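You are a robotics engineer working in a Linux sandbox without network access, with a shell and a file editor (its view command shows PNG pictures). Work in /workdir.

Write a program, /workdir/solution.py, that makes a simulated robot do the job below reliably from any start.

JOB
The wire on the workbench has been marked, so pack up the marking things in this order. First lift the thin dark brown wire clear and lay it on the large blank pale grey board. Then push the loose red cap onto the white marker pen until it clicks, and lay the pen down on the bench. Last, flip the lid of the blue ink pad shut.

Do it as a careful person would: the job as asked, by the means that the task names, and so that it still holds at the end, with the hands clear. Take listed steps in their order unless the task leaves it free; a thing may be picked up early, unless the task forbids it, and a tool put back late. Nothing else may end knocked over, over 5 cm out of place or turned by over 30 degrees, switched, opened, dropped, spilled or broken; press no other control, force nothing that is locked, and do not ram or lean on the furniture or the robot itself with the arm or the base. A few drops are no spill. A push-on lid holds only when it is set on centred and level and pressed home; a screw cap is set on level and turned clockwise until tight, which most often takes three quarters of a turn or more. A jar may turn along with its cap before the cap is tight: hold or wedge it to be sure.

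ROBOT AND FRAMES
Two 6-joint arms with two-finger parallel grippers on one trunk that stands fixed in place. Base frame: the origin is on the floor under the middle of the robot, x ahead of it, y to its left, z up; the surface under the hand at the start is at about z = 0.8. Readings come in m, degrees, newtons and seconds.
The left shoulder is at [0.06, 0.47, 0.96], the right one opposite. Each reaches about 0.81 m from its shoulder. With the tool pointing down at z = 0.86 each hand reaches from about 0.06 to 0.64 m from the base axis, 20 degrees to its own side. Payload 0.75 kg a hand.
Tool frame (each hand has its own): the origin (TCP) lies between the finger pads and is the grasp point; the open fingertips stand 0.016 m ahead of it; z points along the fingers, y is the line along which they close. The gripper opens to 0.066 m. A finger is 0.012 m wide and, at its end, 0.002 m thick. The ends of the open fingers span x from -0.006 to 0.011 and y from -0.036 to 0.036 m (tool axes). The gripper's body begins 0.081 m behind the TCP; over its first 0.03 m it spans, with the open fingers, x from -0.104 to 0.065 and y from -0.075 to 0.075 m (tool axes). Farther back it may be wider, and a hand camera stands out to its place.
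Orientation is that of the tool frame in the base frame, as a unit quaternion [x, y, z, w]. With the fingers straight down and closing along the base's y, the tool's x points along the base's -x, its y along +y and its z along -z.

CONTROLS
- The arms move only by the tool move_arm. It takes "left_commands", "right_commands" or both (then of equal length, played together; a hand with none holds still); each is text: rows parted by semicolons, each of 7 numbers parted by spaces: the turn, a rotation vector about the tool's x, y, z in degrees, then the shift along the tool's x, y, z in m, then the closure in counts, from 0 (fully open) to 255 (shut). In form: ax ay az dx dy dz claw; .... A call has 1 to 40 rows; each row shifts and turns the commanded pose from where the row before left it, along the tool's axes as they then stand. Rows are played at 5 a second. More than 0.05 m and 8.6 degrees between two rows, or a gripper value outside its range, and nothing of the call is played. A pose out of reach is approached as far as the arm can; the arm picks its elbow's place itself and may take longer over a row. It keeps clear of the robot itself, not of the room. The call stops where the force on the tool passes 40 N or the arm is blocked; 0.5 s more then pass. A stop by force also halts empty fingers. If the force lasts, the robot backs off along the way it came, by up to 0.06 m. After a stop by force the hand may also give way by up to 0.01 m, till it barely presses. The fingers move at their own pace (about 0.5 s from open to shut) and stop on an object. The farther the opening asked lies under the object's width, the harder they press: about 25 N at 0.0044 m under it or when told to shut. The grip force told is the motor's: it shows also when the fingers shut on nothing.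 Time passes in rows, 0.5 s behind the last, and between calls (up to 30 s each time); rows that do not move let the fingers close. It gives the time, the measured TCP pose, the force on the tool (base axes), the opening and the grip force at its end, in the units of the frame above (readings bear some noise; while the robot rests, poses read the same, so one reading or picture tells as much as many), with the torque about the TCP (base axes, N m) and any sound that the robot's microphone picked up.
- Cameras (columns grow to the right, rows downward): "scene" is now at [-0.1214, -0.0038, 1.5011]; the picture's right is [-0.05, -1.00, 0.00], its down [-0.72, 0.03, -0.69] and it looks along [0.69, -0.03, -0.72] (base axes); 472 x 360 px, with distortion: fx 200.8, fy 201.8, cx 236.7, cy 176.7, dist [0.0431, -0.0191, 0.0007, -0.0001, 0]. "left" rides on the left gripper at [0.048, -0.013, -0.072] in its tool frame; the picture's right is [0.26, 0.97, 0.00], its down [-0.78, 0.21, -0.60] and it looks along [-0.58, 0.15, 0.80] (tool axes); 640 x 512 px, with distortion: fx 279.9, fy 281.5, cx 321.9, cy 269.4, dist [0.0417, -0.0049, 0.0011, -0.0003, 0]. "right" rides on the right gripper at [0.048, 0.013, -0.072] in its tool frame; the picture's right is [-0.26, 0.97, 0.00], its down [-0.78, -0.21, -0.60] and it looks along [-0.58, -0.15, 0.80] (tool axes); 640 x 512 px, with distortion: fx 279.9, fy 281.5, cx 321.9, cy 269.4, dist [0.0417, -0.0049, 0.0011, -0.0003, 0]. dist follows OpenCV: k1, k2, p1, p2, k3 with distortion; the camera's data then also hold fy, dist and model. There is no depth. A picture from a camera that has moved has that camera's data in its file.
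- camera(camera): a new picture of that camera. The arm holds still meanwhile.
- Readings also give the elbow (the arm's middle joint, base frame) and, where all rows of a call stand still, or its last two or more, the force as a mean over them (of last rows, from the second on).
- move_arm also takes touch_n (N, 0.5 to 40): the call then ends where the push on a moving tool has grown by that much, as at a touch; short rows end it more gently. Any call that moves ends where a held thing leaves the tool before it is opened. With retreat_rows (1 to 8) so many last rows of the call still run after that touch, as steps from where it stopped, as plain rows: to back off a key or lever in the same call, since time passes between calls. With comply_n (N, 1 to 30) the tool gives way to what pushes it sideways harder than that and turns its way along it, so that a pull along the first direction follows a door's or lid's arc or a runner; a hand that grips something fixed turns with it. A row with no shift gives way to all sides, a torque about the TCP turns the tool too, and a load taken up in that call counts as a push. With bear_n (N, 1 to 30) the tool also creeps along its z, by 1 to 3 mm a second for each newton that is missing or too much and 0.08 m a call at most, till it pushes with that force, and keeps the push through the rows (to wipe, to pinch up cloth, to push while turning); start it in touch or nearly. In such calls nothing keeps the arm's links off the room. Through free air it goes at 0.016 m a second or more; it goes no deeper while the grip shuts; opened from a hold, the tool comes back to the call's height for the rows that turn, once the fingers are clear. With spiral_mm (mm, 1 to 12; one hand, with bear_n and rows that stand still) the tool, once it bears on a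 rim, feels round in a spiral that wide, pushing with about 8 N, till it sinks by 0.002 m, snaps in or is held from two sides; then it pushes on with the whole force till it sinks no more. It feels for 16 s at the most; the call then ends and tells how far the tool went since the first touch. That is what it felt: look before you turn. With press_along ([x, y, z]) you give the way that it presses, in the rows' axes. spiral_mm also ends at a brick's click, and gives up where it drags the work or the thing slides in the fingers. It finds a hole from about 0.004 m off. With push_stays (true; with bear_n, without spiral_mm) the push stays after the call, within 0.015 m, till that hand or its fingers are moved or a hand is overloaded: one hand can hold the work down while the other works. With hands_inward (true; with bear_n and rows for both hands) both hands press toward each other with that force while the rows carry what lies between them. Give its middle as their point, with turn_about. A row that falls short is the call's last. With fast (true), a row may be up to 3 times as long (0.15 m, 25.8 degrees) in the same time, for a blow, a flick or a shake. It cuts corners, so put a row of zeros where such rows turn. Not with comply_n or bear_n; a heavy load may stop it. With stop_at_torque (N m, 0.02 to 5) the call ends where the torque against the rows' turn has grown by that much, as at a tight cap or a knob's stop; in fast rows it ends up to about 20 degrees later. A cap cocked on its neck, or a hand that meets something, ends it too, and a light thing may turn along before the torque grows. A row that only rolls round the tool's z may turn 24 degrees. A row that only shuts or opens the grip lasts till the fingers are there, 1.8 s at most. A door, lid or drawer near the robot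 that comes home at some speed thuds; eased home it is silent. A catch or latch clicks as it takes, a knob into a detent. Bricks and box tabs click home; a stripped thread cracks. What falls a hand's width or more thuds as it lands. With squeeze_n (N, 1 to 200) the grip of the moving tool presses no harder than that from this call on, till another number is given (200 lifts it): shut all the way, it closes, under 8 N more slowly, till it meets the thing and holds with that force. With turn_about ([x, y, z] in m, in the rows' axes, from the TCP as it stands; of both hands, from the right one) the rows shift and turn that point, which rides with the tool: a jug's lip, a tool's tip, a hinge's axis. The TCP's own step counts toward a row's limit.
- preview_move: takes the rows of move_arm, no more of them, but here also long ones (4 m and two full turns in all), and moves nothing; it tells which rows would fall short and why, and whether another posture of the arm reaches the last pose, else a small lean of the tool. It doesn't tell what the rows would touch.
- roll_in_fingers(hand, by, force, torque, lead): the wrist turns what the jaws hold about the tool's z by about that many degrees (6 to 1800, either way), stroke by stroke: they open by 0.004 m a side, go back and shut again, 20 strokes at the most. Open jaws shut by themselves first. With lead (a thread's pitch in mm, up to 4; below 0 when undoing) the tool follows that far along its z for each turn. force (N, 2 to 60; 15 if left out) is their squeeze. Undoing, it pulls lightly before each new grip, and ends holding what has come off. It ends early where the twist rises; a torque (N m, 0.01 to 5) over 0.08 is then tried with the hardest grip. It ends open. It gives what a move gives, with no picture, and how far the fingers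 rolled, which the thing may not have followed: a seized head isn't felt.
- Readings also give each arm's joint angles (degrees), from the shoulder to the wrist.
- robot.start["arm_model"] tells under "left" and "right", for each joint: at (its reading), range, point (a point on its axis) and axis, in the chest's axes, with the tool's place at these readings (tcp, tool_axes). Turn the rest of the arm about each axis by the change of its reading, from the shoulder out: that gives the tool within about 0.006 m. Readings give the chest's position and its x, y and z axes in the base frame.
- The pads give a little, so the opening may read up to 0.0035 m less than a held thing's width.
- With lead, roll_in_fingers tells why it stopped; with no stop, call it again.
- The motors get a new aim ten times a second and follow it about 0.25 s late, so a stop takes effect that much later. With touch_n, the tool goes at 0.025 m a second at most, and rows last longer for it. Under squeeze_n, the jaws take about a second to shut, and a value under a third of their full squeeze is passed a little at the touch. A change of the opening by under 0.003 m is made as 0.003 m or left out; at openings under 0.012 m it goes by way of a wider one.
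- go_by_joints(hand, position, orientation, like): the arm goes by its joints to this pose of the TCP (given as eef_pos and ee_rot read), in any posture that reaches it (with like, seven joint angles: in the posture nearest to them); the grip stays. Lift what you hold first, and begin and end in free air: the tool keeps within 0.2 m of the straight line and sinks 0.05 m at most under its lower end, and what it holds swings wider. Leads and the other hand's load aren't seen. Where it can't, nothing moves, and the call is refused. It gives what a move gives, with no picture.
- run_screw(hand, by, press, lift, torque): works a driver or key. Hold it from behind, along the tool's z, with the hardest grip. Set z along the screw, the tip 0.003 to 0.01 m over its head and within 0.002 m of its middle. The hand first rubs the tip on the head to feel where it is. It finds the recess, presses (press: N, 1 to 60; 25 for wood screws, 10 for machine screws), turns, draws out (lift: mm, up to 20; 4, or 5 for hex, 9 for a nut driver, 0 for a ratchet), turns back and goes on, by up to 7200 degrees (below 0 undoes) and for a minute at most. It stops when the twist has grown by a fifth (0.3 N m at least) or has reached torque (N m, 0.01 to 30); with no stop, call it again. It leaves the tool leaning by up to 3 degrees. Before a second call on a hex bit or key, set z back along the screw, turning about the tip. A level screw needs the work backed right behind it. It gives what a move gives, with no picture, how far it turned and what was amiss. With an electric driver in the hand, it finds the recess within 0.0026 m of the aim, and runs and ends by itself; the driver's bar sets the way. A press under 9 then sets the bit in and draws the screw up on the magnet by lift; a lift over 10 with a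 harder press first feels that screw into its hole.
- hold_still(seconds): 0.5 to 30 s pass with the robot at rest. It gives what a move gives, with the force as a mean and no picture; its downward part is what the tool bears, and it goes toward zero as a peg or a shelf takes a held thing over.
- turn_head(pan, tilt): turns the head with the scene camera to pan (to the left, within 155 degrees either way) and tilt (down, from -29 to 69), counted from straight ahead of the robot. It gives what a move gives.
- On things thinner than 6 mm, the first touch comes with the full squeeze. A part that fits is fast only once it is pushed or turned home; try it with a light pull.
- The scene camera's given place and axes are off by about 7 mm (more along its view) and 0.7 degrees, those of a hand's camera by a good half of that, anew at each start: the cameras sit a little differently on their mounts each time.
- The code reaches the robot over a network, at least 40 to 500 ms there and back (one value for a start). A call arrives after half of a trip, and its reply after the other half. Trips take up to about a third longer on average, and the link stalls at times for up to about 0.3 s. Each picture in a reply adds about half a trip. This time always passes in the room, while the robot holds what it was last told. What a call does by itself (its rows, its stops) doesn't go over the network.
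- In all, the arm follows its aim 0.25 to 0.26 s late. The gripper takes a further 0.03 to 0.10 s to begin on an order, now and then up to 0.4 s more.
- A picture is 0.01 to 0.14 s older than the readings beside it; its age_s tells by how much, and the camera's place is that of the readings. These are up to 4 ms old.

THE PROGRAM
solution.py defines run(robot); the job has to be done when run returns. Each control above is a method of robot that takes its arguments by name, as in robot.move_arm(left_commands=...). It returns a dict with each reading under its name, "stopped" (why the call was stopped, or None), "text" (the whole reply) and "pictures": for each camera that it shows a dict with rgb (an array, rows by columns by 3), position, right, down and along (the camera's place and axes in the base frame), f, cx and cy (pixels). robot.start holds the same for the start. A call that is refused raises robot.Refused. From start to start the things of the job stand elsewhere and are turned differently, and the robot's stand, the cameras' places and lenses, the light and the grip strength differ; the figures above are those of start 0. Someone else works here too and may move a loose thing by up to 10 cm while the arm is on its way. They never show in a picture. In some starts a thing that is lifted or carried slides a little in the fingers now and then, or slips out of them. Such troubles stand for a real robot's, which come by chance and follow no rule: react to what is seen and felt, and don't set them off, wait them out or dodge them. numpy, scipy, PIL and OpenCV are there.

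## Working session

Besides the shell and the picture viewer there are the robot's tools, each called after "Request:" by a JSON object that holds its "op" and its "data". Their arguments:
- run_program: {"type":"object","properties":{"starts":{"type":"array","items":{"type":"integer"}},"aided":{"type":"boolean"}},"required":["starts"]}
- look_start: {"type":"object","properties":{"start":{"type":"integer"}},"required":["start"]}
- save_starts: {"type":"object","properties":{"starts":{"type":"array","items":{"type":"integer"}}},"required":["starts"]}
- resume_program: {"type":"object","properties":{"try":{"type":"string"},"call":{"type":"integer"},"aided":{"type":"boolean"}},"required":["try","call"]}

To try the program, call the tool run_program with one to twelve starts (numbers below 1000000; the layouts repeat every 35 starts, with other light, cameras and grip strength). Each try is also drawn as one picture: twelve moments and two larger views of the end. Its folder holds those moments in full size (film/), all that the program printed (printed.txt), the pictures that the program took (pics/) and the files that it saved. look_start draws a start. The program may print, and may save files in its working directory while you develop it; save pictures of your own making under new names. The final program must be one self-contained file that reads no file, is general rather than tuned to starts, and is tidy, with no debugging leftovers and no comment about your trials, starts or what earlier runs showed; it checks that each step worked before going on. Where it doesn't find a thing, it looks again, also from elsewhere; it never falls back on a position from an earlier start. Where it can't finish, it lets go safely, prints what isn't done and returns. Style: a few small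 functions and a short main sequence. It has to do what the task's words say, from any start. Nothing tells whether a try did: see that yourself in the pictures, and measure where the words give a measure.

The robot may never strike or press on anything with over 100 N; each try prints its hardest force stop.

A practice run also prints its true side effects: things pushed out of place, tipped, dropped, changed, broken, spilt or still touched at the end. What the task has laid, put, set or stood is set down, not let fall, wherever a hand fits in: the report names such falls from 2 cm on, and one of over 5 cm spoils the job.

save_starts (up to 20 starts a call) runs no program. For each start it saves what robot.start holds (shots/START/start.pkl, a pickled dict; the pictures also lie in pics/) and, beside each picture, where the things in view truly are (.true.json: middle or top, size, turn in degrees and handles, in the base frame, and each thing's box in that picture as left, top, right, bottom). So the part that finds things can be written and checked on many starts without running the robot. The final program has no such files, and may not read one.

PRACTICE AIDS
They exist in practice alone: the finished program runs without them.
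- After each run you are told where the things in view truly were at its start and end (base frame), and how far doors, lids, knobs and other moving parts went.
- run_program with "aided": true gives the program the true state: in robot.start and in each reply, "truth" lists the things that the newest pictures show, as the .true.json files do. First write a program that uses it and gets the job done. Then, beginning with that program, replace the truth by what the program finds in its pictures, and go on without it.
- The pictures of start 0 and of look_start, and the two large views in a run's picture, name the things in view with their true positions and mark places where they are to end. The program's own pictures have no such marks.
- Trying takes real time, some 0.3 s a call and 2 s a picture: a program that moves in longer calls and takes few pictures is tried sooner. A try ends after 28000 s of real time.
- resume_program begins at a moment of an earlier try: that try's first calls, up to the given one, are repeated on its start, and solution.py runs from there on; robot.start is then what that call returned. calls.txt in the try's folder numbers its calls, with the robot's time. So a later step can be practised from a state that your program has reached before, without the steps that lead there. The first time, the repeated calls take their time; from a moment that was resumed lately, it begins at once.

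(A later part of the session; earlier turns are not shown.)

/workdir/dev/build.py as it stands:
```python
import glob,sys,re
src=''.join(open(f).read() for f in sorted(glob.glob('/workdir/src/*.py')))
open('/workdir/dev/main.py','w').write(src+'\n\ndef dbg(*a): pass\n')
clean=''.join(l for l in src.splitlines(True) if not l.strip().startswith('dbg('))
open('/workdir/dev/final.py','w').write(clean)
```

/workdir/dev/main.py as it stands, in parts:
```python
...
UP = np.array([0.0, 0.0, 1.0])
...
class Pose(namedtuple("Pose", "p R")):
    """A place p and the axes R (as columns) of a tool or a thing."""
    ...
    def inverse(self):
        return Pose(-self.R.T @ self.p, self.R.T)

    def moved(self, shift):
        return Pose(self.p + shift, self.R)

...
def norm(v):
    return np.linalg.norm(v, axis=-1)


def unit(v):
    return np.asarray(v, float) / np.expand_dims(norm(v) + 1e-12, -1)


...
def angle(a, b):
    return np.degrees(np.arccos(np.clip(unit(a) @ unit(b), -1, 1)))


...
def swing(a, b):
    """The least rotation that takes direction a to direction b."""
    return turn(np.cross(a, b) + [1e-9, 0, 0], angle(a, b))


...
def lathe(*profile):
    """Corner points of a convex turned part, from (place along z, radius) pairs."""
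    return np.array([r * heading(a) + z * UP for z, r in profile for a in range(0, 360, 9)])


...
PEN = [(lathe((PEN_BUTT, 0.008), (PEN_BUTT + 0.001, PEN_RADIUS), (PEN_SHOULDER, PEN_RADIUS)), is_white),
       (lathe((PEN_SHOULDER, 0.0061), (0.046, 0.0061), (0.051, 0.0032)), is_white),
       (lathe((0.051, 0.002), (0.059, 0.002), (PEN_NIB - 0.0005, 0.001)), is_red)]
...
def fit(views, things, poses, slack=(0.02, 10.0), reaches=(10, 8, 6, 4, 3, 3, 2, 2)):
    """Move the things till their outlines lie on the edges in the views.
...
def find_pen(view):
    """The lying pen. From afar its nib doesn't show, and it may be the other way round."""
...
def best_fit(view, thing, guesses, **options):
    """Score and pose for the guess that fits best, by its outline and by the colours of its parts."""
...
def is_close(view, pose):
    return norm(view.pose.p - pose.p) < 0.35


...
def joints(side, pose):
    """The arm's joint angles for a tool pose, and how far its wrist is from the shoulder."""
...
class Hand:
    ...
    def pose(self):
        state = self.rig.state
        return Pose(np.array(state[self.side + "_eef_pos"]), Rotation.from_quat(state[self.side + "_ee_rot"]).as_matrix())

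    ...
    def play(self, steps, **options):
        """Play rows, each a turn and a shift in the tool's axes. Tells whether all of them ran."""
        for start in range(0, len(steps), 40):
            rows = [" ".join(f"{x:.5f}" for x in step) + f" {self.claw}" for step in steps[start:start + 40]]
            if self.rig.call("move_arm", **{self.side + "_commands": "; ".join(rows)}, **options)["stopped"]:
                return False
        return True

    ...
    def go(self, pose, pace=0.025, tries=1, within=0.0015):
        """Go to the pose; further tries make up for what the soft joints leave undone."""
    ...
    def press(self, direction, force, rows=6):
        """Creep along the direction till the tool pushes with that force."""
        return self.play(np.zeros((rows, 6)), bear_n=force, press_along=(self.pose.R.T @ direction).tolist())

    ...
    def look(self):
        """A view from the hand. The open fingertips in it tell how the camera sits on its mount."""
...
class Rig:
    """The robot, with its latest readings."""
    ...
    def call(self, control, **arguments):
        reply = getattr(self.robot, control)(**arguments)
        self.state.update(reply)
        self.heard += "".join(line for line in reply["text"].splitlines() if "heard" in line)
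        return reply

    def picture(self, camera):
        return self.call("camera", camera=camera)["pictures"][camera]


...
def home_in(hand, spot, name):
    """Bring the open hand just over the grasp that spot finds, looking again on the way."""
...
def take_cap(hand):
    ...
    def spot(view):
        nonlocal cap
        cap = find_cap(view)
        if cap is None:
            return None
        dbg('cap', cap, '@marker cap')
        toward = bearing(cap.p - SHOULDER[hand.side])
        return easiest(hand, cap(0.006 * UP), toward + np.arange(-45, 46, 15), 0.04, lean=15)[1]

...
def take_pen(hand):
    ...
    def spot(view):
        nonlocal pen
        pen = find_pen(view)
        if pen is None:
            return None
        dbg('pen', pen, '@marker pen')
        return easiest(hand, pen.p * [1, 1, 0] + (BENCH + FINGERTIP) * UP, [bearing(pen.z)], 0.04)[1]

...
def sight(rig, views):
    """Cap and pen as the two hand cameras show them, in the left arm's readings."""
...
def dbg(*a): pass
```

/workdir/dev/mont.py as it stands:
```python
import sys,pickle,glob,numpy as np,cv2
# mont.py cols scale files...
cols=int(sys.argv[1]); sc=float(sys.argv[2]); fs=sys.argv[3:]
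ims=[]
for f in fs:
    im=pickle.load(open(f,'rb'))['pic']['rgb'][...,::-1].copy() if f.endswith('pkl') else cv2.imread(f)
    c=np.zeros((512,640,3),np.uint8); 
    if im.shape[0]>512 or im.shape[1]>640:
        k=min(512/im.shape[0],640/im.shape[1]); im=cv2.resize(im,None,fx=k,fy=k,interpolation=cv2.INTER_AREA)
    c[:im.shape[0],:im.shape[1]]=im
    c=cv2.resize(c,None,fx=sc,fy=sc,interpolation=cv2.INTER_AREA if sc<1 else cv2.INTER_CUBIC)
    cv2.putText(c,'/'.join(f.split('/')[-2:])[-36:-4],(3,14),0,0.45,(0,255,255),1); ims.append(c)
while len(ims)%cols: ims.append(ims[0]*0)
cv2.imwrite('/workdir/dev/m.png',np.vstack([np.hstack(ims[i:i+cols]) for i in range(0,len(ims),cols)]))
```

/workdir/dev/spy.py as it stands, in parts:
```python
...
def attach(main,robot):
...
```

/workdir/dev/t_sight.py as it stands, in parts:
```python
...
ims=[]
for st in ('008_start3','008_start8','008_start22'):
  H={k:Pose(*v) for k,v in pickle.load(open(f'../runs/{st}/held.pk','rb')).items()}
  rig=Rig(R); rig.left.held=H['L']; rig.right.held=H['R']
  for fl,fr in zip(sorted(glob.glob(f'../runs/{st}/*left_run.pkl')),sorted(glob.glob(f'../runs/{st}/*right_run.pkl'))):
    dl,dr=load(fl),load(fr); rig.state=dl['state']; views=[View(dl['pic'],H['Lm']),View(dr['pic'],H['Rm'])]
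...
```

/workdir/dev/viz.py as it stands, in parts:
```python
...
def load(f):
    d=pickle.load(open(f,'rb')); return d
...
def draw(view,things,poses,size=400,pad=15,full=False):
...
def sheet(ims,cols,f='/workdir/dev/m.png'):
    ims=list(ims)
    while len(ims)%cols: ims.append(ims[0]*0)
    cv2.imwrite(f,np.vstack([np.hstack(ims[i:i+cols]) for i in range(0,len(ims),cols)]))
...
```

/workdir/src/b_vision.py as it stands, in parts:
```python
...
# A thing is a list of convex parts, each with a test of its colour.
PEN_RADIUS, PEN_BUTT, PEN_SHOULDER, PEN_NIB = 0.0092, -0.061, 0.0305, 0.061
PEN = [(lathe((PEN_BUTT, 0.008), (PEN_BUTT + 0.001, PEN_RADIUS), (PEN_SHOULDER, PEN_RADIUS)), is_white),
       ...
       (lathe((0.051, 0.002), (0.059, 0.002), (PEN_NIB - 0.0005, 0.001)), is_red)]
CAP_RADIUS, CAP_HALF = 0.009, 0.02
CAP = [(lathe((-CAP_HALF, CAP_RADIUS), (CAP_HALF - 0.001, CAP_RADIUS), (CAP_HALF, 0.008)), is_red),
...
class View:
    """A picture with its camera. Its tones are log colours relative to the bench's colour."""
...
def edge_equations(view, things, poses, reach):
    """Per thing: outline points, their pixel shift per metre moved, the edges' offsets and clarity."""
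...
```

View /workdir/dev/m.png

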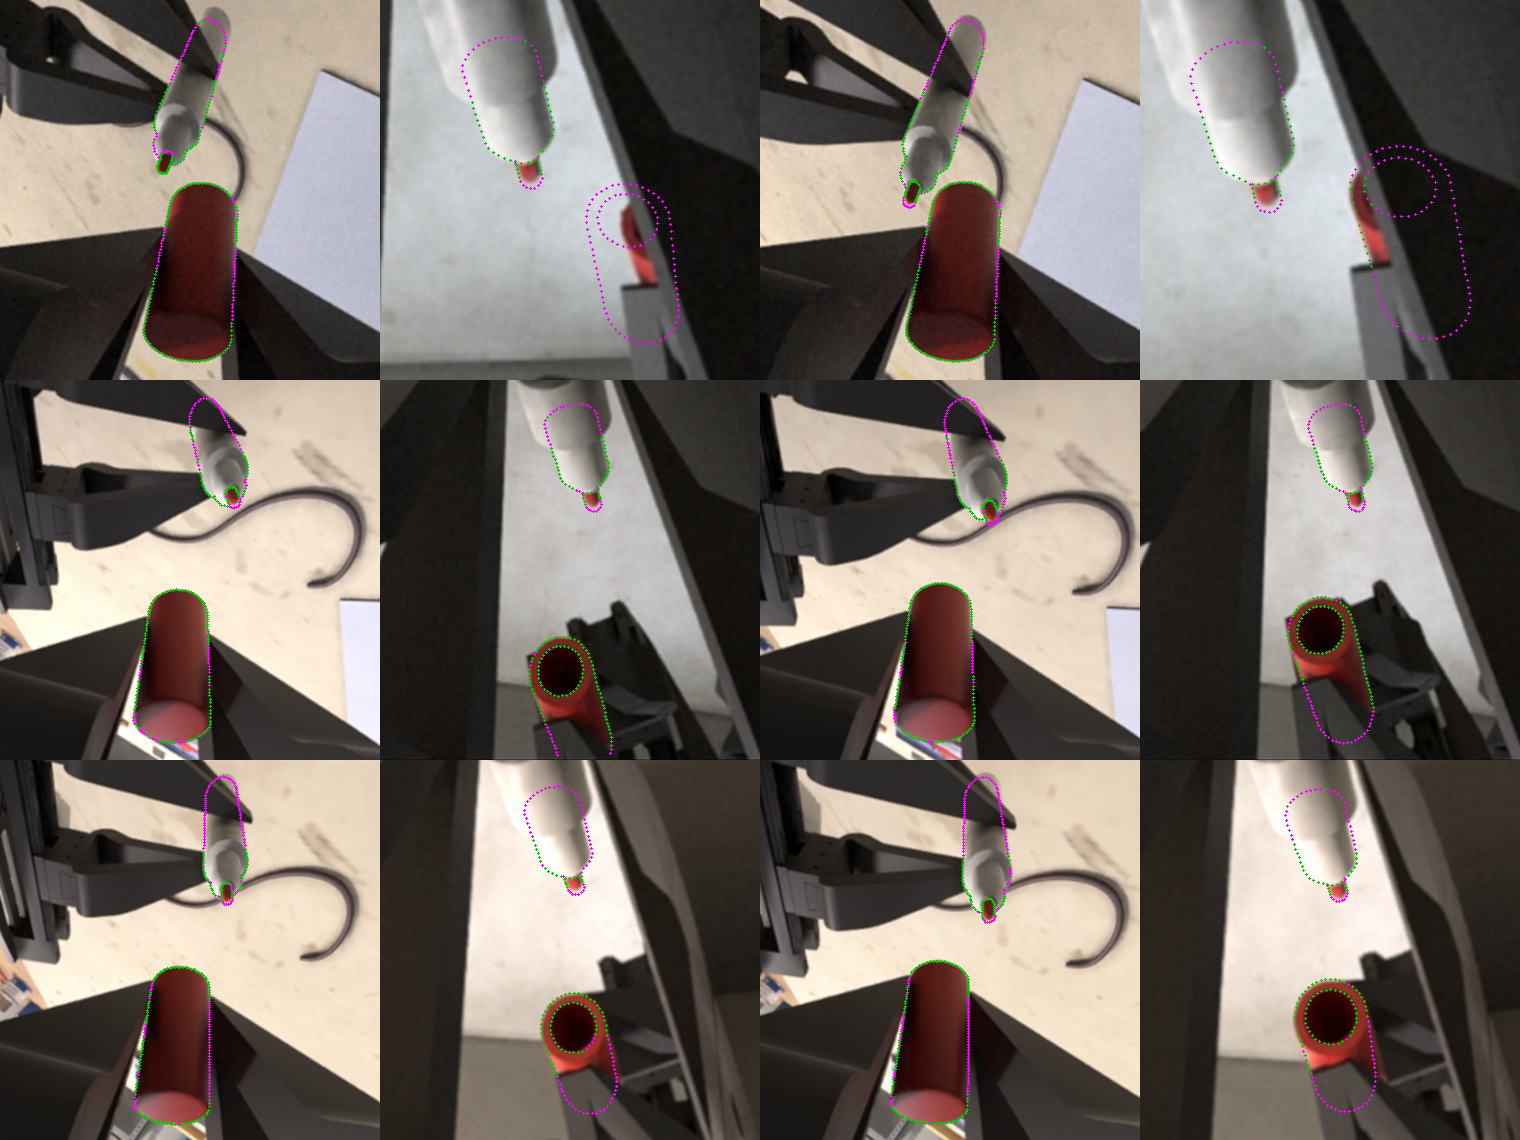

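```bash
cd /workdir/dev; cat > t_dims.py <<'E'
from viz import *; import glob,time
def pen(q):
    r,sh,rn,s1,s2,r2,rb,ch=q
    return [(lathe((-.061,r-ch),(-.061+ch,r),(sh,r)),is_white),(lathe((sh,rn),(s1,rn),(s2,r2)),is_white),(lathe((s2,rb),(.061-rb,rb),(.061-.5*rb,.87*rb),(.061-.13*rb,.5*rb)),is_red)]
items=[]
for f in sorted(glob.glob('../runs/008*/*home_in.pkl')+glob.glob('../runs/007_start8/00[23]*pkl')+glob.glob('../runs/004*/00[1-3]*pkl')):
    d=load(f); v=View(d['pic']); p=find_pen(v)
    if p is not None and is_close(v,p):
        s,p=best_fit(v,PEN,[p]); 
        if s>.8: items.append([v,p,f])
class R: start={}
for st in ('008_start3','008_start8','008_start22'):
  H={k:Pose(*v) for k,v in pickle.load(open(f'../runs/{st}/held.pk','rb')).items()}
  rig=Rig(R); rig.left.held=H['L']; rig.right.held=H['R']
  for fl,fr in list(zip(sorted(glob.glob(f'../runs/{st}/*left_run.pkl')),sorted(glob.glob(f'../runs/{st}/*right_run.pkl'))))[1:]:
    dl,dr=load(fl),load(fr); rig.state=dl['state']; views=[View(dl['pic'],H['Lm']),View(dr['pic'],H['Rm'])]
    cap,p,sh=sight(rig,views); items+=[[views[0],p,fl],[views[1],p,fr]]
print(len(items))
def score(q,keep=False):
    t=pen(q*1e-3); tot=0
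    for it in items:
        (p,),_=fit([it[0]],[t],[it[1]],(0.02,10.),(3,2,2))
        r=edge_equations(it[0],[t],[p],2)[0]
        tot+=np.mean((r[:,7]>.1)*np.exp(-r[:,6]**2/(2*.4**2)))
        if keep: it[1]=p
    return tot/len(items)
q=np.array([9.2,32,6.1,47.5,52.5,3.2,2.,1.]); steps=np.array([.15,.8,.15,.8,.8,.5,.15,.5])
best=score(q,True)
for rnd in range(4):
    for i in range(len(q)):
        for sgn in (1,-1):
            while True:
                q2=q.copy(); q2[i]+=sgn*steps[i]
                if q2[i]<0: break
                s=score(q2)
                if s>best: q=q2; best=score(q,True); best=max(best,s)
                else: break
    print(q,best,flush=True); steps*=.7
t=pen(q*1e-3)
sheet([draw(v,[t[1:]],[p],250,25) for v,p,f in items][:24],6)
E
timeout 560 python3 t_dims.py
```

```text
21
[ 9.05 32.    5.95 48.3  53.3   3.2   2.    1.  ] 0.6629731798505452
[ 9.05  33.12   5.845 49.42  53.3    3.2    1.895  1.   ] 0.6912754489837245
[ 9.05  33.12   5.845 49.42  53.3    3.2    1.895  1.   ] 0.6912754489837245
[ 8.9985 33.12    5.845  49.42   53.3     3.2     1.9465  1.1715] 0.6931881805817716
```

View /workdir/dev/m.png

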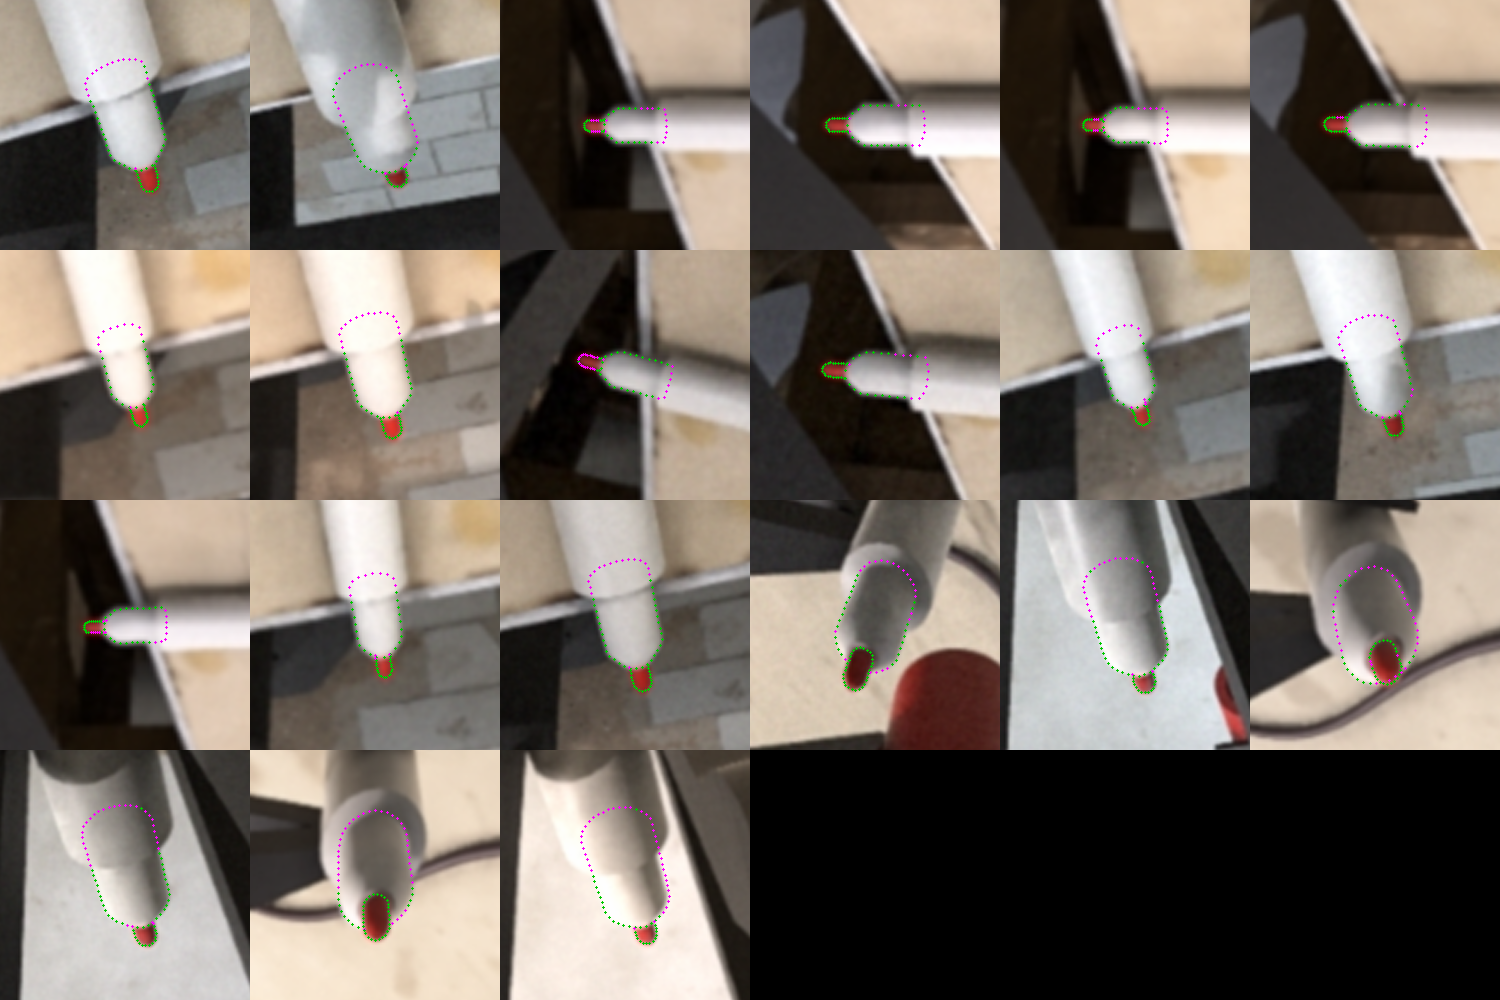

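```bash
cd /workdir; python3 - <<'E'
p='src/b_vision.py'; s=open(p).read()
a=s.index('PEN_RADIUS, PEN_BUTT'); b=s.index('CAP_RADIUS, CAP_HALF')
s=s[:a]+'''PEN_RADIUS, PEN_SHOULDER, PEN_NIB = 0.00905, 0.0338, 0.061
PEN = [(lathe((-0.061, 0.008), (-0.06, PEN_RADIUS), (PEN_SHOULDER, PEN_RADIUS)), is_white),
       (lathe((PEN_SHOULDER, 0.00585), (0.0494, 0.00585), (0.0533, 0.0032)), is_white),
       (lathe((0.0533, 0.00195), (0.059, 0.00195), (0.06, 0.0017), (0.0607, 0.001)), is_red)]
'''+s[b:]
open(p,'w').write(s)
E
cat >> src/f_cap.py <<'E'


def offset(cap, pen):
    """How far the cap's mouth is off the pen's axis and beyond its nib."""
    mouth = pen.inverse()(cap(-CAP_HALF * UP))
    return norm(mouth[:2]), mouth[2] - PEN_NIB


def line_up(rig):
    """Steer the cap by sight till the nib is in its mouth."""
    stages = [(0.02, 0.004), (0.005, 0.002), (-0.005, 0.0015)]
    for _ in range(14):
        cap, pen, shares = sight(rig, [rig.left.look(), rig.right.look()])
        aside, gap = offset(cap, pen)
        dbg('line_up', stages[0], 'aside', aside, 'gap', gap, 'tilt', angle(cap.z, pen.z), '@marker pen', '@marker cap')
        if aside < stages[0][1] and gap < stages[0][0] + 0.003 and angle(cap.z, pen.z) < 3:
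            stages.pop(0)
        if not stages:
            return cap, pen
        goal = Pose(pen((PEN_NIB + stages[0][0] + CAP_HALF) * UP), swing(cap.z, pen.z) @ cap.R)
        rig.left.go(goal * rig.left.held.inverse(), pace=0.008, tries=4, within=0.0007)
    return None
E
python3 dev/build.py; cat > solution.py <<'E'
import sys,os,glob,pickle; sys.path.insert(0,'/workdir/dev')
import main, spy
from main import *
def run(robot):
    robot=spy.attach(main,robot); dbg=main.dbg
    rig=Rig(robot); L,R=rig.left,rig.right
    st=os.getcwd().split('_start')[-1].split('_')[0].split('/')[0]
    print(os.getcwd())
    best=None
    for f in glob.glob('/workdir/runs/008_start*'):
        d=pickle.load(open(sorted(glob.glob(f+'/*right_run.pkl'))[-1],'rb'))['state']
        e=norm(np.subtract(d['left_eef_pos'],rig.state['left_eef_pos']))
        if best is None or e<best[0]: best=e,f
    H={k:Pose(*v) for k,v in pickle.load(open(best[1]+'/held.pk','rb')).items()}
    L.held,R.held,L.mount,R.mount=H['L'],H['R'],H['Lm'],H['Rm']; L.claw=R.claw=255
    cap,pen=line_up(rig)
    for f in (5,5,10,10,15,20,25,30):
        L.press(-pen.z,f,8); dbg('push',f,R.pose,rig.state['right_ft_force'],rig.heard)
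        cap,pen,sh=sight(rig,[L.look(),R.look()]); dbg('after',np.array(offset(cap,pen)),angle(cap.z,pen.z),'@marker pen','@marker cap')
        if 'click' in rig.heard: break
    rig.picture('scene')
E
tail -3 runs/008_start8/calls.txt runs/008_start3/calls.txt runs/008_start22/calls.txt
```

```text
tail: option used in invalid context -- 3
```

Request:
{"op": "resume_program", "data": {"try": "008_start8", "call": 56, "aided": true}}

```text
start 8: the program ran to its end; ended at 133 s after 75 calls; force stops 2, the hardest at 40 N; side effects: marker was pushed out of place; marker is still touched; marker/cap is still touched; picture: runs/009_start8/film.png
truly, at the start (base frame, m): brown wire middle [0.524, -0.032, 0.803]; blank backing board middle [0.617, 0.273, 0.801], turned 32.0 degrees; marker pen middle [0.299, -0.18, 0.809], turned -90.0 degrees; ink pad lid middle [0.519, -0.375, 0.84], turned to 110.1 degrees (shut 0.0, open 179.0); staple gun middle [0.426, -0.466, 0.811], turned -73.0 degrees; staple gun lever middle [0.382, -0.468, 0.811], turned to -0.0 degrees (shut 0.0, open 26.0); staple magazine middle [0.462, -0.486, 0.811], slid to 0.0003 (shut 0.0, open 0.09); marker cap middle [0.33, -0.05, 0.82], turned -90.0 degrees; board offcut middle [0.493, -0.483, 0.801], turned -90.0 degrees; magazine catch middle [0.456, -0.529, 0.811], turned to -0.0 degrees (shut 0.0, open 28.0); ink pad middle [0.573, -0.376, 0.807], turned 88.0 degrees; board offcut middle [0.419, -0.593, 0.776], turned -90.0 degrees; packing tape roll middle [0.411, -0.638, 0.799], turned -90.0 degrees; moulding chip middle [0.458, -0.625, 0.777], turned -90.0 degrees; staple box middle [0.563, -0.618, 0.789], turned 179.0 degrees; moulding length middle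 [0.665, -0.549, 0.782], turned -1.0 degrees
truly, at the end (base frame, m): brown wire middle [0.524, -0.032, 0.803]; blank backing board middle [0.617, 0.273, 0.801], turned 32.0 degrees; marker pen middle [0.456, -0.075, 0.856], turned 100.0 degrees; ink pad lid middle [0.519, -0.375, 0.84], turned to 110.1 degrees (shut 0.0, open 179.0); marker cap middle [0.443, -0.049, 0.901], turned 16.0 degrees; staple gun middle [0.426, -0.466, 0.811], turned -73.0 degrees; staple gun lever middle [0.382, -0.468, 0.811], turned to -0.0 degrees (shut 0.0, open 26.0)
truly, parts that move: ink pad lid turns from 0 (shut) to 179 (open) degrees: 110.1 at the start, 110.1 to 110.1 on the way, 110.1 at the end; staple gun lever turns from 0 (shut) to 26 (open) degrees: -0 at the start, -0 to -0 on the way, -0 at the end; staple magazine slides from 0 (shut) to 90 (open) mm: 0.3 at the start, 0.3 to 0.3 on the way, 0.3 at the end; magazine catch turns from 0 (shut) to 28 (open) degrees: -0 at the start, -0 to -0 on the way, -0 at the end
/workdir/runs/009_start8
```

```bash
cd /workdir; grep -vE 'feel|PIC|left only' runs/009_start8/log.txt | cut -c1-250; python3 dev/mont.py 4 0.6 $(ls runs/009_start8/*left_*.pkl | tail -n 12)
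```

```text
    * both [[0.8, 0.44], [0.72, 0.54]] [p[ 0.0108  0.0108 -0.1114] z[0.084 0.026 0.996]]
    * line_up (0.02, 0.004) aside 0.0226 gap 0.0289 tilt 5.0368 {'centre': [0.421, -0.033, 0.882], 'yaw': 103.0, 'tilt': 35} {'centre': [0.401, 0.006, 0.983], 'yaw': 18.0, 'tilt': 31}
#3 t70.5 line_up/go  L [0.398  0.017  0.9479] F[ 11. -17.  -2.] o0.0164 g33 
#4 t71.8 line_up/go  L [0.393  0.0208 0.9648] F[ 12. -17.  -2.] o0.0164 g33 
#5 t72.6 line_up/go  L [0.3906 0.0209 0.9628] F[-0.  2. -8.] o0.0164 g33 
#6 t73.5 line_up/go  L [0.3921 0.0194 0.9664] F[-3.  3. -8.] o0.0164 g33 
    * both [[0.82, 0.41], [0.7, 0.54]] [p[ 0.0029 -0.0032 -0.104 ] z[-0.001 -0.003  1.   ]]
    * line_up (0.02, 0.004) aside 0.0045 gap 0.0230 tilt 0.1611 {'centre': [0.421, -0.033, 0.881], 'yaw': 103.0, 'tilt': 35} {'centre': [0.384, 0.013, 0.965], 'yaw': 18.0, 'tilt': 36}
#9 t75.2 line_up/go  L [0.3957 0.0207 0.9681] F[-1. -2. -3.] o0.0164 g33 
#10 t76.0 line_up/go  L [0.3985 0.0205 0.9703] F[ 5. -8.  3.] o0.0164 g33 
#11 t77.0 line_up/go  L [0.3951 0.0203 0.9674] F[ 2. -8.  3.] o0.0164 g33 
#12 t77.9 line_up/go  L [0.3961 0.021  0.9673] F[ 4. -3.  3.] o0.0164 g33 
    * both [[0.83, 0.4], [0.7, 0.56]] [p[ 0.0026  0.0025 -0.1046] z[-0.007 -0.016  1.   ]]
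    * line_up (0.02, 0.004) aside 0.0023 gap 0.0236 tilt 0.9877 {'centre': [0.421, -0.034, 0.88], 'yaw': 103.0, 'tilt': 35} {'centre': [0.388, 0.015, 0.965], 'yaw': 19.0, 'tilt': 36}
#15 t79.5 line_up/go  L [0.3958 0.022  0.9645] F[-2.  4.  2.] o0.0164 g33 
#16 t80.4 line_up/go  L [0.3946 0.0217 0.9615] F[-5.  8.  2.] o0.0164 g33 
#17 t81.3 line_up/go  L [0.394  0.0209 0.9593] F[-9. 12.  0.] o0.0164 g32 
#18 t82.2 line_up/go  L [0.3956 0.0202 0.9609] F[-4.  6.  2.] o0.0164 g33 
    * both [[0.8, 0.43], [0.69, 0.56]] [p[ 0.0001 -0.0014 -0.1001] z[-0.003  0.003  1.   ]]
    * line_up (0.02, 0.004) aside 0.0012 gap 0.0191 tilt 0.2357 {'centre': [0.421, -0.034, 0.879], 'yaw': 103.0, 'tilt': 35} {'centre': [0.388, 0.014, 0.959], 'yaw': 18.0, 'tilt': 36}
#21 t84.0 line_up/go  L [0.4014 0.0152 0.9526] F[-8. 13.  1.] o0.0164 g33 
#22 t84.9 line_up/go  L [0.4022 0.0136 0.95  ] F[-7. 13.  1.] o0.0164 g33 
#23 t85.8 line_up/go  L [0.4026 0.0133 0.9502] F[-6. 11.  2.] o0.0164 g33 
#24 t86.7 line_up/go  L [0.4011 0.0117 0.9505] F[-3.  7.  0.] o0.0164 g33 
    * both [[0.85, 0.24], [0.48, 0.54]] [p[ 0.0023 -0.0001 -0.0861] z[-0.01  -0.011  1.   ]]
    * line_up (0.005, 0.002) aside 0.0018 gap 0.0051 tilt 0.8481 {'centre': [0.421, -0.034, 0.879], 'yaw': 103.0, 'tilt': 35} {'centre': [0.393, 0.005, 0.948], 'yaw': 19.0, 'tilt': 36}
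#27 t88.4 line_up/go  L [0.4012 0.0079 0.9407] F[-10.  15.  -0.] o0.0164 g33 
#28 t89.3 line_up/go  L [0.4038 0.008  0.941 ] F[-9. 15.  1.] o0.0164 g32 
#29 t90.4 line_up/go  L [0.4054 0.0079 0.9412] F[-8. 11. -0.] o0.0164 g33 
#30 t91.2 line_up/go  L [0.4065 0.0082 0.9419] F[-2.  2.  4.] o0.0164 g33 
    * both [[0.82, 0.21], [0.45, 0.54]] [p[ 0.0006  0.0023 -0.0757] z[ 0.003 -0.008  1.   ]]
    * line_up (-0.005, 0.0015) aside 0.0021 gap -0.0053 tilt 0.4638 {'centre': [0.421, -0.034, 0.878], 'yaw': 103.0, 'tilt': 36} {'centre': [0.398, 0.002, 0.94], 'yaw': 19.0, 'tilt': 36}
#33 t92.8 line_up/go  L [0.4056 0.0073 0.9413] F[ 2. -8.  3.] o0.0164 g33 
#34 t93.7 line_up/go  L [0.4044 0.0072 0.94  ] F[ 3. -7.  2.] o0.0164 g33 
#35 t94.6 line_up/go  L [0.4037 0.0088 0.9378] F[  5. -10.   3.] o0.0164 g33 
#36 t95.5 line_up/go  L [0.4046 0.0095 0.9375] F[ 5. -9. -1.] o0.0164 g33 
    * both [[0.83, 0.12], [0.36, 0.53]] [p[-0.003  -0.0007 -0.0761] z[0.006 0.    1.   ]]
    * line_up (-0.005, 0.0015) aside 0.0028 gap -0.0049 tilt 0.3362 {'centre': [0.421, -0.034, 0.878], 'yaw': 103.0, 'tilt': 36} {'centre': [0.396, 0.003, 0.936], 'yaw': 18.0, 'tilt': 35}
#39 t97.1 line_up/go  L [0.4052 0.0085 0.9386] F[  4. -10.  -1.] o0.0164 g33 
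#40 t97.9 line_up/go  L [0.4046 0.0085 0.9383] F[-3.  5. -5.] o0.0164 g33 
#41 t98.8 line_up/go  L [0.4072 0.0099 0.94  ] F[-3.  8. -4.] o0.0164 g33 
#42 t99.7 line_up/go  L [0.4063 0.0078 0.9411] F[-6.  9. -4.] o0.0164 g33 
    * both [[0.8, 0.21], [0.42, 0.55]] [p[ 0.001   0.0016 -0.0761] z[ 0.005 -0.006  1.   ]]
    * line_up (-0.005, 0.0015) aside 0.0018 gap -0.0049 tilt 0.4419 {'centre': [0.421, -0.034, 0.877], 'yaw': 103.0, 'tilt': 36} {'centre': [0.398, 0.001, 0.94], 'yaw': 19.0, 'tilt': 36}
#45 t101.2 line_up/go  L [0.4061 0.0066 0.9422] F[ 1. -2.  2.] o0.0164 g33 
#46 t102.1 line_up/go  L [0.4055 0.0071 0.9403] F[  6. -10.   2.] o0.0164 g32 
#47 t103.0 line_up/go  L [0.4043 0.0081 0.9379] F[  7. -11.   1.] o0.0164 g33 
#48 t103.9 line_up/go  L [0.4045 0.0084 0.9379] F[  7. -12.  -0.] o0.0164 g33 
    * both [[0.83, 0.19], [0.37, 0.52]] [p[-0.0009  0.0004 -0.0743] z[-0.005 -0.01   1.   ]]
    * line_up (-0.005, 0.0015) aside 0.0012 gap -0.0067 tilt 0.6228 {'centre': [0.421, -0.034, 0.877], 'yaw': 103.0, 'tilt': 36} {'centre': [0.397, 0.002, 0.936], 'yaw': 19.0, 'tilt': 36}
#51 t106.9 press  L [0.4103 0.0008 0.9276] F[-8. 14.  3.] o0.0164 g33 
    * push 5 [p[ 0.4282 -0.0371  0.8999] z[ 0.074  0.87  -0.488]] [-1.1, -2.2, 1.8] 
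    * both [[0.84, 0.12], [0.36, 0.35]] [p[ 0.0016  0.0016 -0.0624] z[-0.019 -0.01   1.   ]]
    * after [ 0.0014 -0.0186] 1.2372 {'centre': [0.421, -0.034, 0.877], 'yaw': 103.0, 'tilt': 36} {'centre': [0.402, -0.006, 0.926], 'yaw': 19.0, 'tilt': 37}
#54 t110.4 press  L [ 0.4184 -0.0084  0.9193] F[-12.  18.   6.] o0.0164 g33 
    * push 5 [p[ 0.434  -0.0433  0.8974] z[ 0.084  0.863 -0.498]] [1.7, -5.4, -1.1] 
    * both [[0.83, 0.01], [0.26, 0.34]] [p[ 0.0098 -0.0035 -0.0629] z[ 0.023 -0.025  0.999]]
    * after [ 0.0117 -0.0184] 1.9250 {'centre': [0.427, -0.041, 0.874], 'yaw': 103.0, 'tilt': 36} {'centre': [0.409, -0.014, 0.919], 'yaw': 21.0, 'tilt': 36}
#57 t113.9 press  L [ 0.4229 -0.0133  0.9137] F[-12.  20.  11.] o0.0164 g33 
      >> heard: snap
    * push 10 [p[ 0.4383 -0.0486  0.893 ] z[ 0.093  0.857 -0.507]] [3.5, -8.6, -2.6] heard: snap
    * both [[0.74, 0.09], [0.0, 0.34]] [p[ 0.0003  0.0024 -0.0255] z[ 0.077 -0.002  0.997]]
    * after [ 0.0025 -0.0555] 4.4039 {'centre': [0.431, -0.046, 0.87], 'yaw': 102.0, 'tilt': 36} {'centre': [0.414, -0.019, 0.913], 'yaw': 21.0, 'tilt': 37}
#60 t117.4 press  L [ 0.4242 -0.0149  0.9119] F[-12.  22.  12.] o0.0164 g33 
    * push 10 [p[ 0.4395 -0.0504  0.8908] z[ 0.096  0.855 -0.51 ]] [3.0, -10.9, -3.0] heard: snap
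    * both [[0.72, 0.16], [0.0, 0.32]] [p[-0.0206 -0.0163 -0.0111] z[0.029 0.046 0.998]]
    * after [ 0.0267 -0.0685] 3.1471 {'centre': [0.432, -0.048, 0.868], 'yaw': 102.0, 'tilt': 36} {'centre': [0.415, -0.021, 0.911], 'yaw': 21.0, 'tilt': 36}
#63 t121.2 press  L [ 0.428  -0.0201  0.908 ] F[-13.  22.  14.] o0.0164 g33 
    * push 15 [p[ 0.4429 -0.0549  0.8871] z[ 0.103  0.85  -0.516]] [4.1, -12.7, -5.0] heard: snap
    * both [[0.8, 0.18], [0.0, 0.3]] [p[-0.0167 -0.0028 -0.0067] z[0.059 0.039 0.998]]
    * after [ 0.0178 -0.0732] 4.0492 {'centre': [0.435, -0.053, 0.864], 'yaw': 102.0, 'tilt': 36} {'centre': [0.419, -0.026, 0.908], 'yaw': 20.0, 'tilt': 36}
#66 t125.0 press  L [ 0.4327 -0.0259  0.9021] F[-15.  26.  17.] o0.0164 g33 
    * push 20 [p[ 0.4462 -0.0589  0.8822] z[ 0.109  0.844 -0.525]] [4.0, -14.6, -7.5] heard: snap
    * both [[0.79, 0.2], [0.0, 0.33]] [p[-0.0169 -0.0154 -0.0061] z[0.109 0.048 0.993]]
    * after [ 0.0243 -0.0723] 6.8301 {'centre': [0.439, -0.057, 0.859], 'yaw': 102.0, 'tilt': 34} {'centre': [0.423, -0.031, 0.904], 'yaw': 19.0, 'tilt': 34}
#69 t128.1 press  L [ 0.4367 -0.0307  0.8991] F[ 1. -3.  1.] o0.0164 g33 STOP stopped in row 6 (left hand): the force on the tool passed its limit at 40 N (the readings are from after the stop); the commanded pose is now the measured one
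      >> stops so far: 1, the hardest at 40 N
      >> stopped in row 6 (left hand): the force on the tool passed its limit at 40 N (the readings are from after the stop); the commanded pose is now the measured one
    * push 25 [p[ 0.4495 -0.0625  0.8796] z[ 0.117  0.841 -0.528]] [4.2, 3.3, 0.3] heard: snap
    * both [[0.8, 0.11], [0.0, 0.29]] [p[-0.0119 -0.0146  0.0026] z[0.188 0.016 0.982]]
    * after [ 0.0218 -0.0807] 10.8675 {'centre': [0.442, -0.062, 0.856], 'yaw': 102.0, 'tilt': 33} {'centre': [0.427, -0.036, 0.901], 'yaw': 19.0, 'tilt': 34}
#72 t131.6 press  L [ 0.4519 -0.0438  0.8987] F[  7. -12.   3.] o0.0164 g33 STOP stopped in row 7 (left hand): the force on the tool passed its limit at 40 N (the readings are from after the stop); the commanded pose is now the measured one
      >> stops so far: 2, the hardest at 40 N
      >> stopped in row 7 (left hand): the force on the tool passed its limit at 40 N (the readings are from after the stop); the commanded pose is now the measured one
    * push 30 [p[ 0.4639 -0.076   0.8792] z[ 0.149  0.836 -0.528]] [1.6, 0.2, 1.6] heard: snap
    * both [[0.8, 0.1], [0.0, 0.31]] [p[-0.0157 -0.0151  0.0035] z[0.119 0.04  0.992]]
    * after [ 0.0244 -0.0819] 7.1996 {'centre': [0.456, -0.075, 0.856], 'yaw': 100.0, 'tilt': 33} {'centre': [0.443, -0.049, 0.901], 'yaw': 16.0, 'tilt': 33}
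```

View /workdir/dev/m.png

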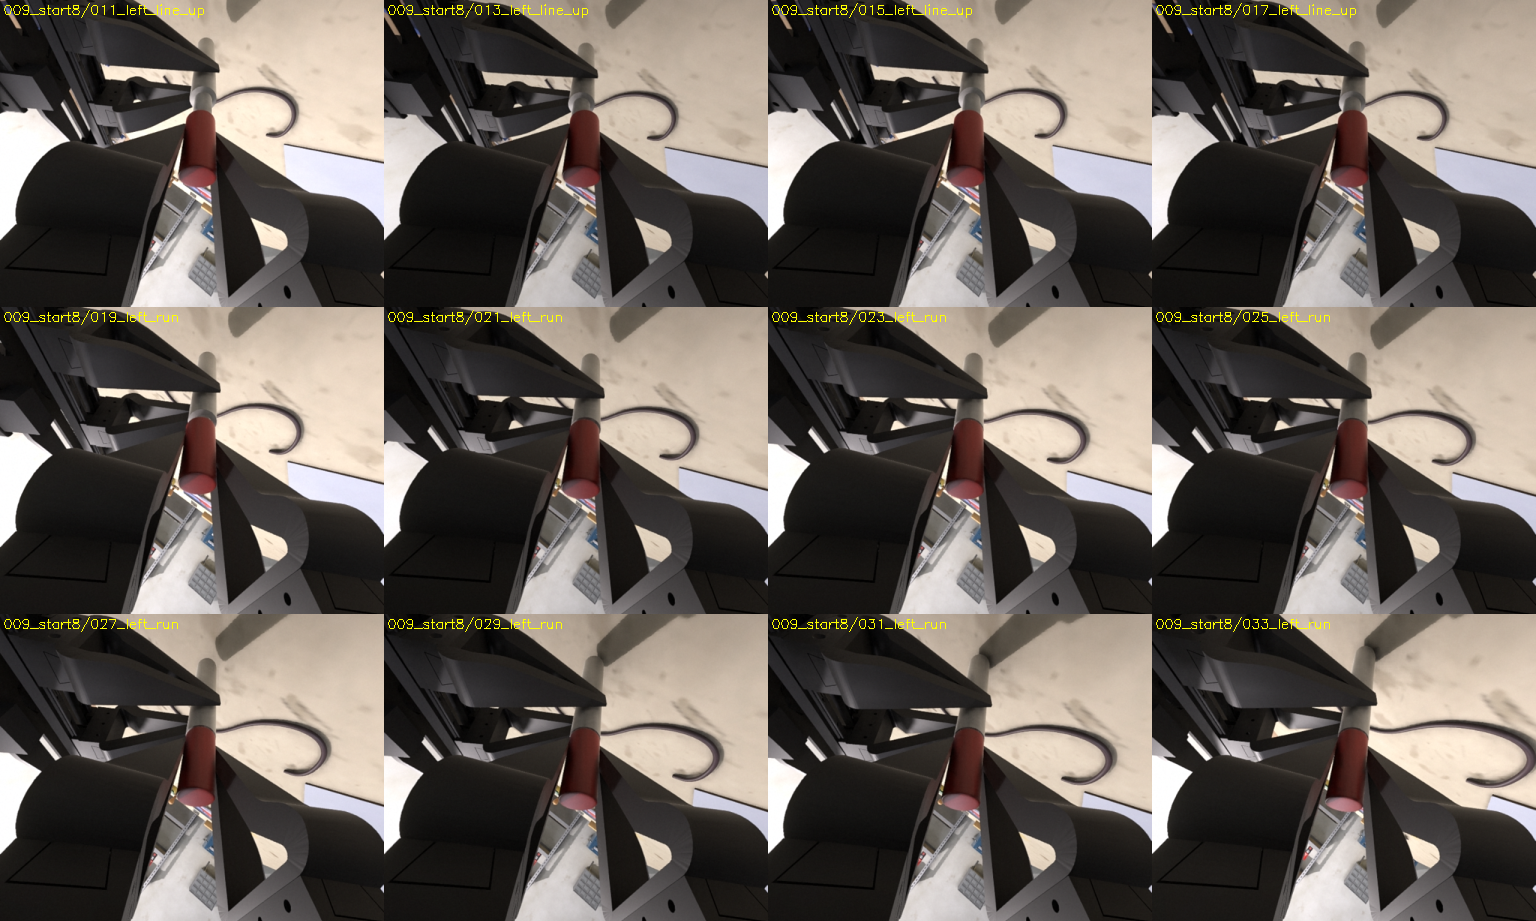

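```bash
cd /workdir; python3 - <<'E'
s=open('solution.py').read()
a=s.index('    cap,pen=line_up(rig)')
s=s[:a]+'''    for it in range(3):
        cap,pen,sh=sight(rig,[L.look(),R.look()])
        goal=Pose(pen((PEN_NIB+(.02,.008,.004)[it]+CAP_HALF)*UP),swing(cap.z,pen.z)@cap.R)
        L.go(goal*L.held.inverse(),pace=.008,tries=3,within=.001)
    base=goal
    for k,(dx,dy) in enumerate([(.0045,0),(0,.0045),(-.0045,0),(0,-.0045),(.0035,0),(0,.0035),(-.0035,0),(0,-.0035)]):
        cap,pen,sh=sight(rig,[L.look(),R.look()])
        e1=unit(np.cross(L.pose.R[:,1],pen.z)); e2=np.cross(pen.z,e1)
        goal=Pose(pen((PEN_NIB+.004+CAP_HALF)*UP)+dx*e1+dy*e2,swing(cap.z,pen.z)@cap.R)
        L.go(goal*L.held.inverse(),pace=.008,tries=4,within=.0007)
        cap,pen,sh=sight(rig,[L.look(),R.look()]); m=cap(-CAP_HALF*UP)-pen(PEN_NIB*UP)
        l0,r0=L.pose,R.pose; out=[]
        for f in (4,4,4):
            L.press(-pen.z,f,6); rel=(L.pose.p-l0.p)-(R.pose.p-r0.p); out.append((1000*np.array([(m+rel)@e1,(m+rel)@e2,(m+rel)@pen.z])).round(1))
            if (m+rel)@pen.z<-.016: break
        L.look()
        dbg('TRY',(1000*np.array([m@e1,m@e2,m@pen.z])).round(1),*out,rig.heard)
        if 'snap' in rig.heard: break
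        L.go(l0.moved(.015*pen.z),pace=.008,tries=2)
'''
open('solution.py','w').write(s)
E
```

```text
(no output)
```

Request:
{"op": "resume_program", "data": {"try": "008_start3", "call": 55}}

```text
start 3: the program ran to its end; ended at 170 s after 122 calls; force stops 0; side effects: marker was pushed out of place; marker is still touched; marker/cap is still touched; picture: runs/010_start3/film.png
truly, at the start (base frame, m): brown wire middle [0.524, -0.032, 0.803]; blank backing board middle [0.503, 0.234, 0.801], turned -158.0 degrees; marker pen middle [0.299, -0.18, 0.809], turned -90.0 degrees; ink pad lid middle [0.624, -0.306, 0.84], turned to 110.1 degrees (shut 0.0, open 179.0); marker cap middle [0.33, -0.05, 0.82], turned -90.0 degrees; staple gun lever middle [0.382, -0.468, 0.811], turned to -0.0 degrees (shut 0.0, open 26.0); staple gun middle [0.426, -0.466, 0.811], turned -73.0 degrees; magazine catch middle [0.456, -0.529, 0.811], turned to -0.0 degrees (shut 0.0, open 28.0); ink pad middle [0.6, -0.355, 0.807], turned -26.0 degrees
truly, at the end (base frame, m): brown wire middle [0.524, -0.032, 0.803]; blank backing board middle [0.503, 0.234, 0.801], turned -158.0 degrees; marker pen middle [0.391, 0.021, 0.887], turned 107.0 degrees; ink pad lid middle [0.624, -0.306, 0.84], turned to 110.1 degrees (shut 0.0, open 179.0); marker cap middle [0.373, 0.065, 0.969], turned 29.0 degrees; ink pad middle [0.6, -0.355, 0.807], turned -26.0 degrees
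truly, parts that move: ink pad lid turns from 0 (shut) to 179 (open) degrees: 110.1 at the start, 110.1 to 110.1 on the way, 110.1 at the end; staple gun lever turns from 0 (shut) to 26 (open) degrees: -0 at the start, -0 to -0 on the way, -0 at the end; magazine catch turns from 0 (shut) to 28 (open) degrees: -0 at the start, -0 to -0 on the way, -0 at the end
/workdir/runs/010_start3
```

```bash
cd /workdir; d=$(ls -d runs/* | tail -n 1); grep -E 'TRY|both|>>' $d/log.txt | cut -c1-200
```

```text
    * both [[0.75, 0.59], [0.16, 0.71]] [p[-0.0157 -0.0098 -0.1031] z[-0.085 -0.051  0.995]]
    * both [[0.76, 0.53], [0.75, 0.76]] [p[ 0.0045  0.0005 -0.0995] z[-0.001 -0.008  1.   ]]
    * both [[0.76, 0.44], [0.69, 0.73]] [p[-0.0002  0.0026 -0.0901] z[-0.012 -0.032  0.999]]
    * both [[0.74, 0.4], [0.58, 0.71]] [p[-0.0006  0.0004 -0.0845] z[ 0.007 -0.013  1.   ]]
    * both [[0.74, 0.53], [0.66, 0.73]] [p[ 0.0021  0.005  -0.0851] z[-0.004 -0.013  1.   ]]
    * TRY [ 4.6 -0.5  4.2] [ 4.8 -1.   0.8] [ 5.4 -0.7  0. ] [ 5.8 -0.5 -0.7] 
    * both [[0.7, 0.61], [0.73, 0.73]] [p[ 0.0035 -0.001  -0.1145] z[0.015 0.021 1.   ]]
    * both [[0.72, 0.54], [0.45, 0.72]] [p[-0.0086  0.0022 -0.0829] z[ 0.001 -0.009  1.   ]]
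    * TRY [-1.1  8.6  1.9] [-1.3  9.3  1. ] [-0.9  9.4  1.1] [-0.4  9.1  0.9] 
    * both [[0.71, 0.6], [0.68, 0.71]] [p[-0.0112  0.0024 -0.0969] z[ 0.016 -0.019  1.   ]]
    * both [[0.68, 0.4], [0.66, 0.69]] [p[ 0.0023 -0.0032 -0.084 ] z[-0.013 -0.02   1.   ]]
    * TRY [-3.8 -2.8  2.9] [-4.   0.9 -6.9] [-4.5  1.6 -7. ] [-4.3  1.5 -7.4] 
    * both [[0.66, 0.51], [0.74, 0.72]] [p[ 0.0051 -0.0045 -0.0994] z[-0.008 -0.016  1.   ]]
    * both [[0.65, 0.43], [0.59, 0.7]] [p[ 0.0019  0.0003 -0.0841] z[-0.009 -0.035  0.999]]
    * TRY [-1.3 -1.9  3.1] [-2.  -0.9 -7.4] [-2.7 -0.5 -7.7] [-2.5 -0.3 -7.5] 
    * both [[0.71, 0.54], [0.69, 0.72]] [p[-0.0027 -0.0015 -0.0981] z[ 0.019 -0.036  0.999]]
    * both [[0.67, 0.5], [0.53, 0.72]] [p[-0.0022  0.0059 -0.0824] z[-0.009 -0.026  1.   ]]
    * TRY [3.1 4.  1.5] [ 0.5  4.4 -6.6] [-0.1  4.6 -6.8] [ 0.3  4.7 -6.8] 
    * both [[0.73, 0.62], [0.7, 0.73]] [p[-0.005   0.0074 -0.0994] z[ 0.03  -0.039  0.999]]
    * both [[0.73, 0.54], [0.46, 0.7]] [p[-0.0044  0.0014 -0.0854] z[-0.006 -0.007  1.   ]]
    * TRY [-0.7  4.8  4.4] [-2.2  7.3  1.8] [-2.6  8.1  1.5] [-2.6  8.   1.4] 
    * both [[0.74, 0.56], [0.73, 0.72]] [p[-0.0061  0.0003 -0.1025] z[-0.002 -0.022  1.   ]]
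    * both [[0.69, 0.37], [0.58, 0.7]] [p[-0.0009 -0.003  -0.0829] z[-0.001 -0.021  1.   ]]
    * TRY [-4.4 -0.6  1.8] [-4.   1.2 -7.4] [-4.2  1.3 -7.8] [-4.2  0.7 -7.7] 
    * both [[0.68, 0.44], [0.77, 0.74]] [p[-0.0002 -0.0038 -0.0991] z[ 0.006 -0.017  1.   ]]
    * both [[0.7, 0.4], [0.6, 0.7]] [p[-0.0011  0.0005 -0.0815] z[ 0.002 -0.027  1.   ]]
    * TRY [-1.4  0.5  0.5] [ -1.7  -0.8 -12.5] [ -1.4  -0.8 -24.9] 
```

```bash
cd /workdir; python3 - <<'E'
s=open('solution.py').read()
a=s.index('    for it in range(3):')
s=s[:a]+'''    rng=np.random.default_rng(0); rec=[]
    axis=(R.pose*R.held).z
    for H in (L,R):
        cmd=H.pose.moved((.05 if H is L else -.0)*axis+[0,0,.02]); 
        rig.call("go_by_joints", hand=H.side, position=cmd.p.tolist(), orientation=Rotation.from_matrix(cmd.R).as_quat().tolist(), like=[float(a) for a in joints(H.side,cmd)[0]])
        home=cmd
        for k in range(60):
            sc=[.002,.004,.008][k%3]
            d=rng.normal(size=3)*sc-.2*cmd.inverse()(home.p); w=rng.normal(size=3)*sc*150-.2*np.degrees(Rotation.from_matrix(cmd.R.T@home.R).as_rotvec())
            H.play([np.r_[w,d]/2]*1+[np.r_[w,d]/2]); 
            for _ in range(2): cmd=cmd*Pose(d/2,Rotation.from_rotvec(np.radians(w/2)).as_matrix())
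            q1=joints(H.side,H.pose)[0]
            if k%5==4: H.play(np.zeros((5,6)))
            rec.append((H.side,joints(H.side,cmd)[0],q1,joints(H.side,H.pose)[0],rig.state[H.side+'_ft_force'],rig.state['t']))
    pickle.dump(rec,open('rec.pk','wb'))
'''
open('solution.py','w').write(s)
E
```

```text
(no output)
```

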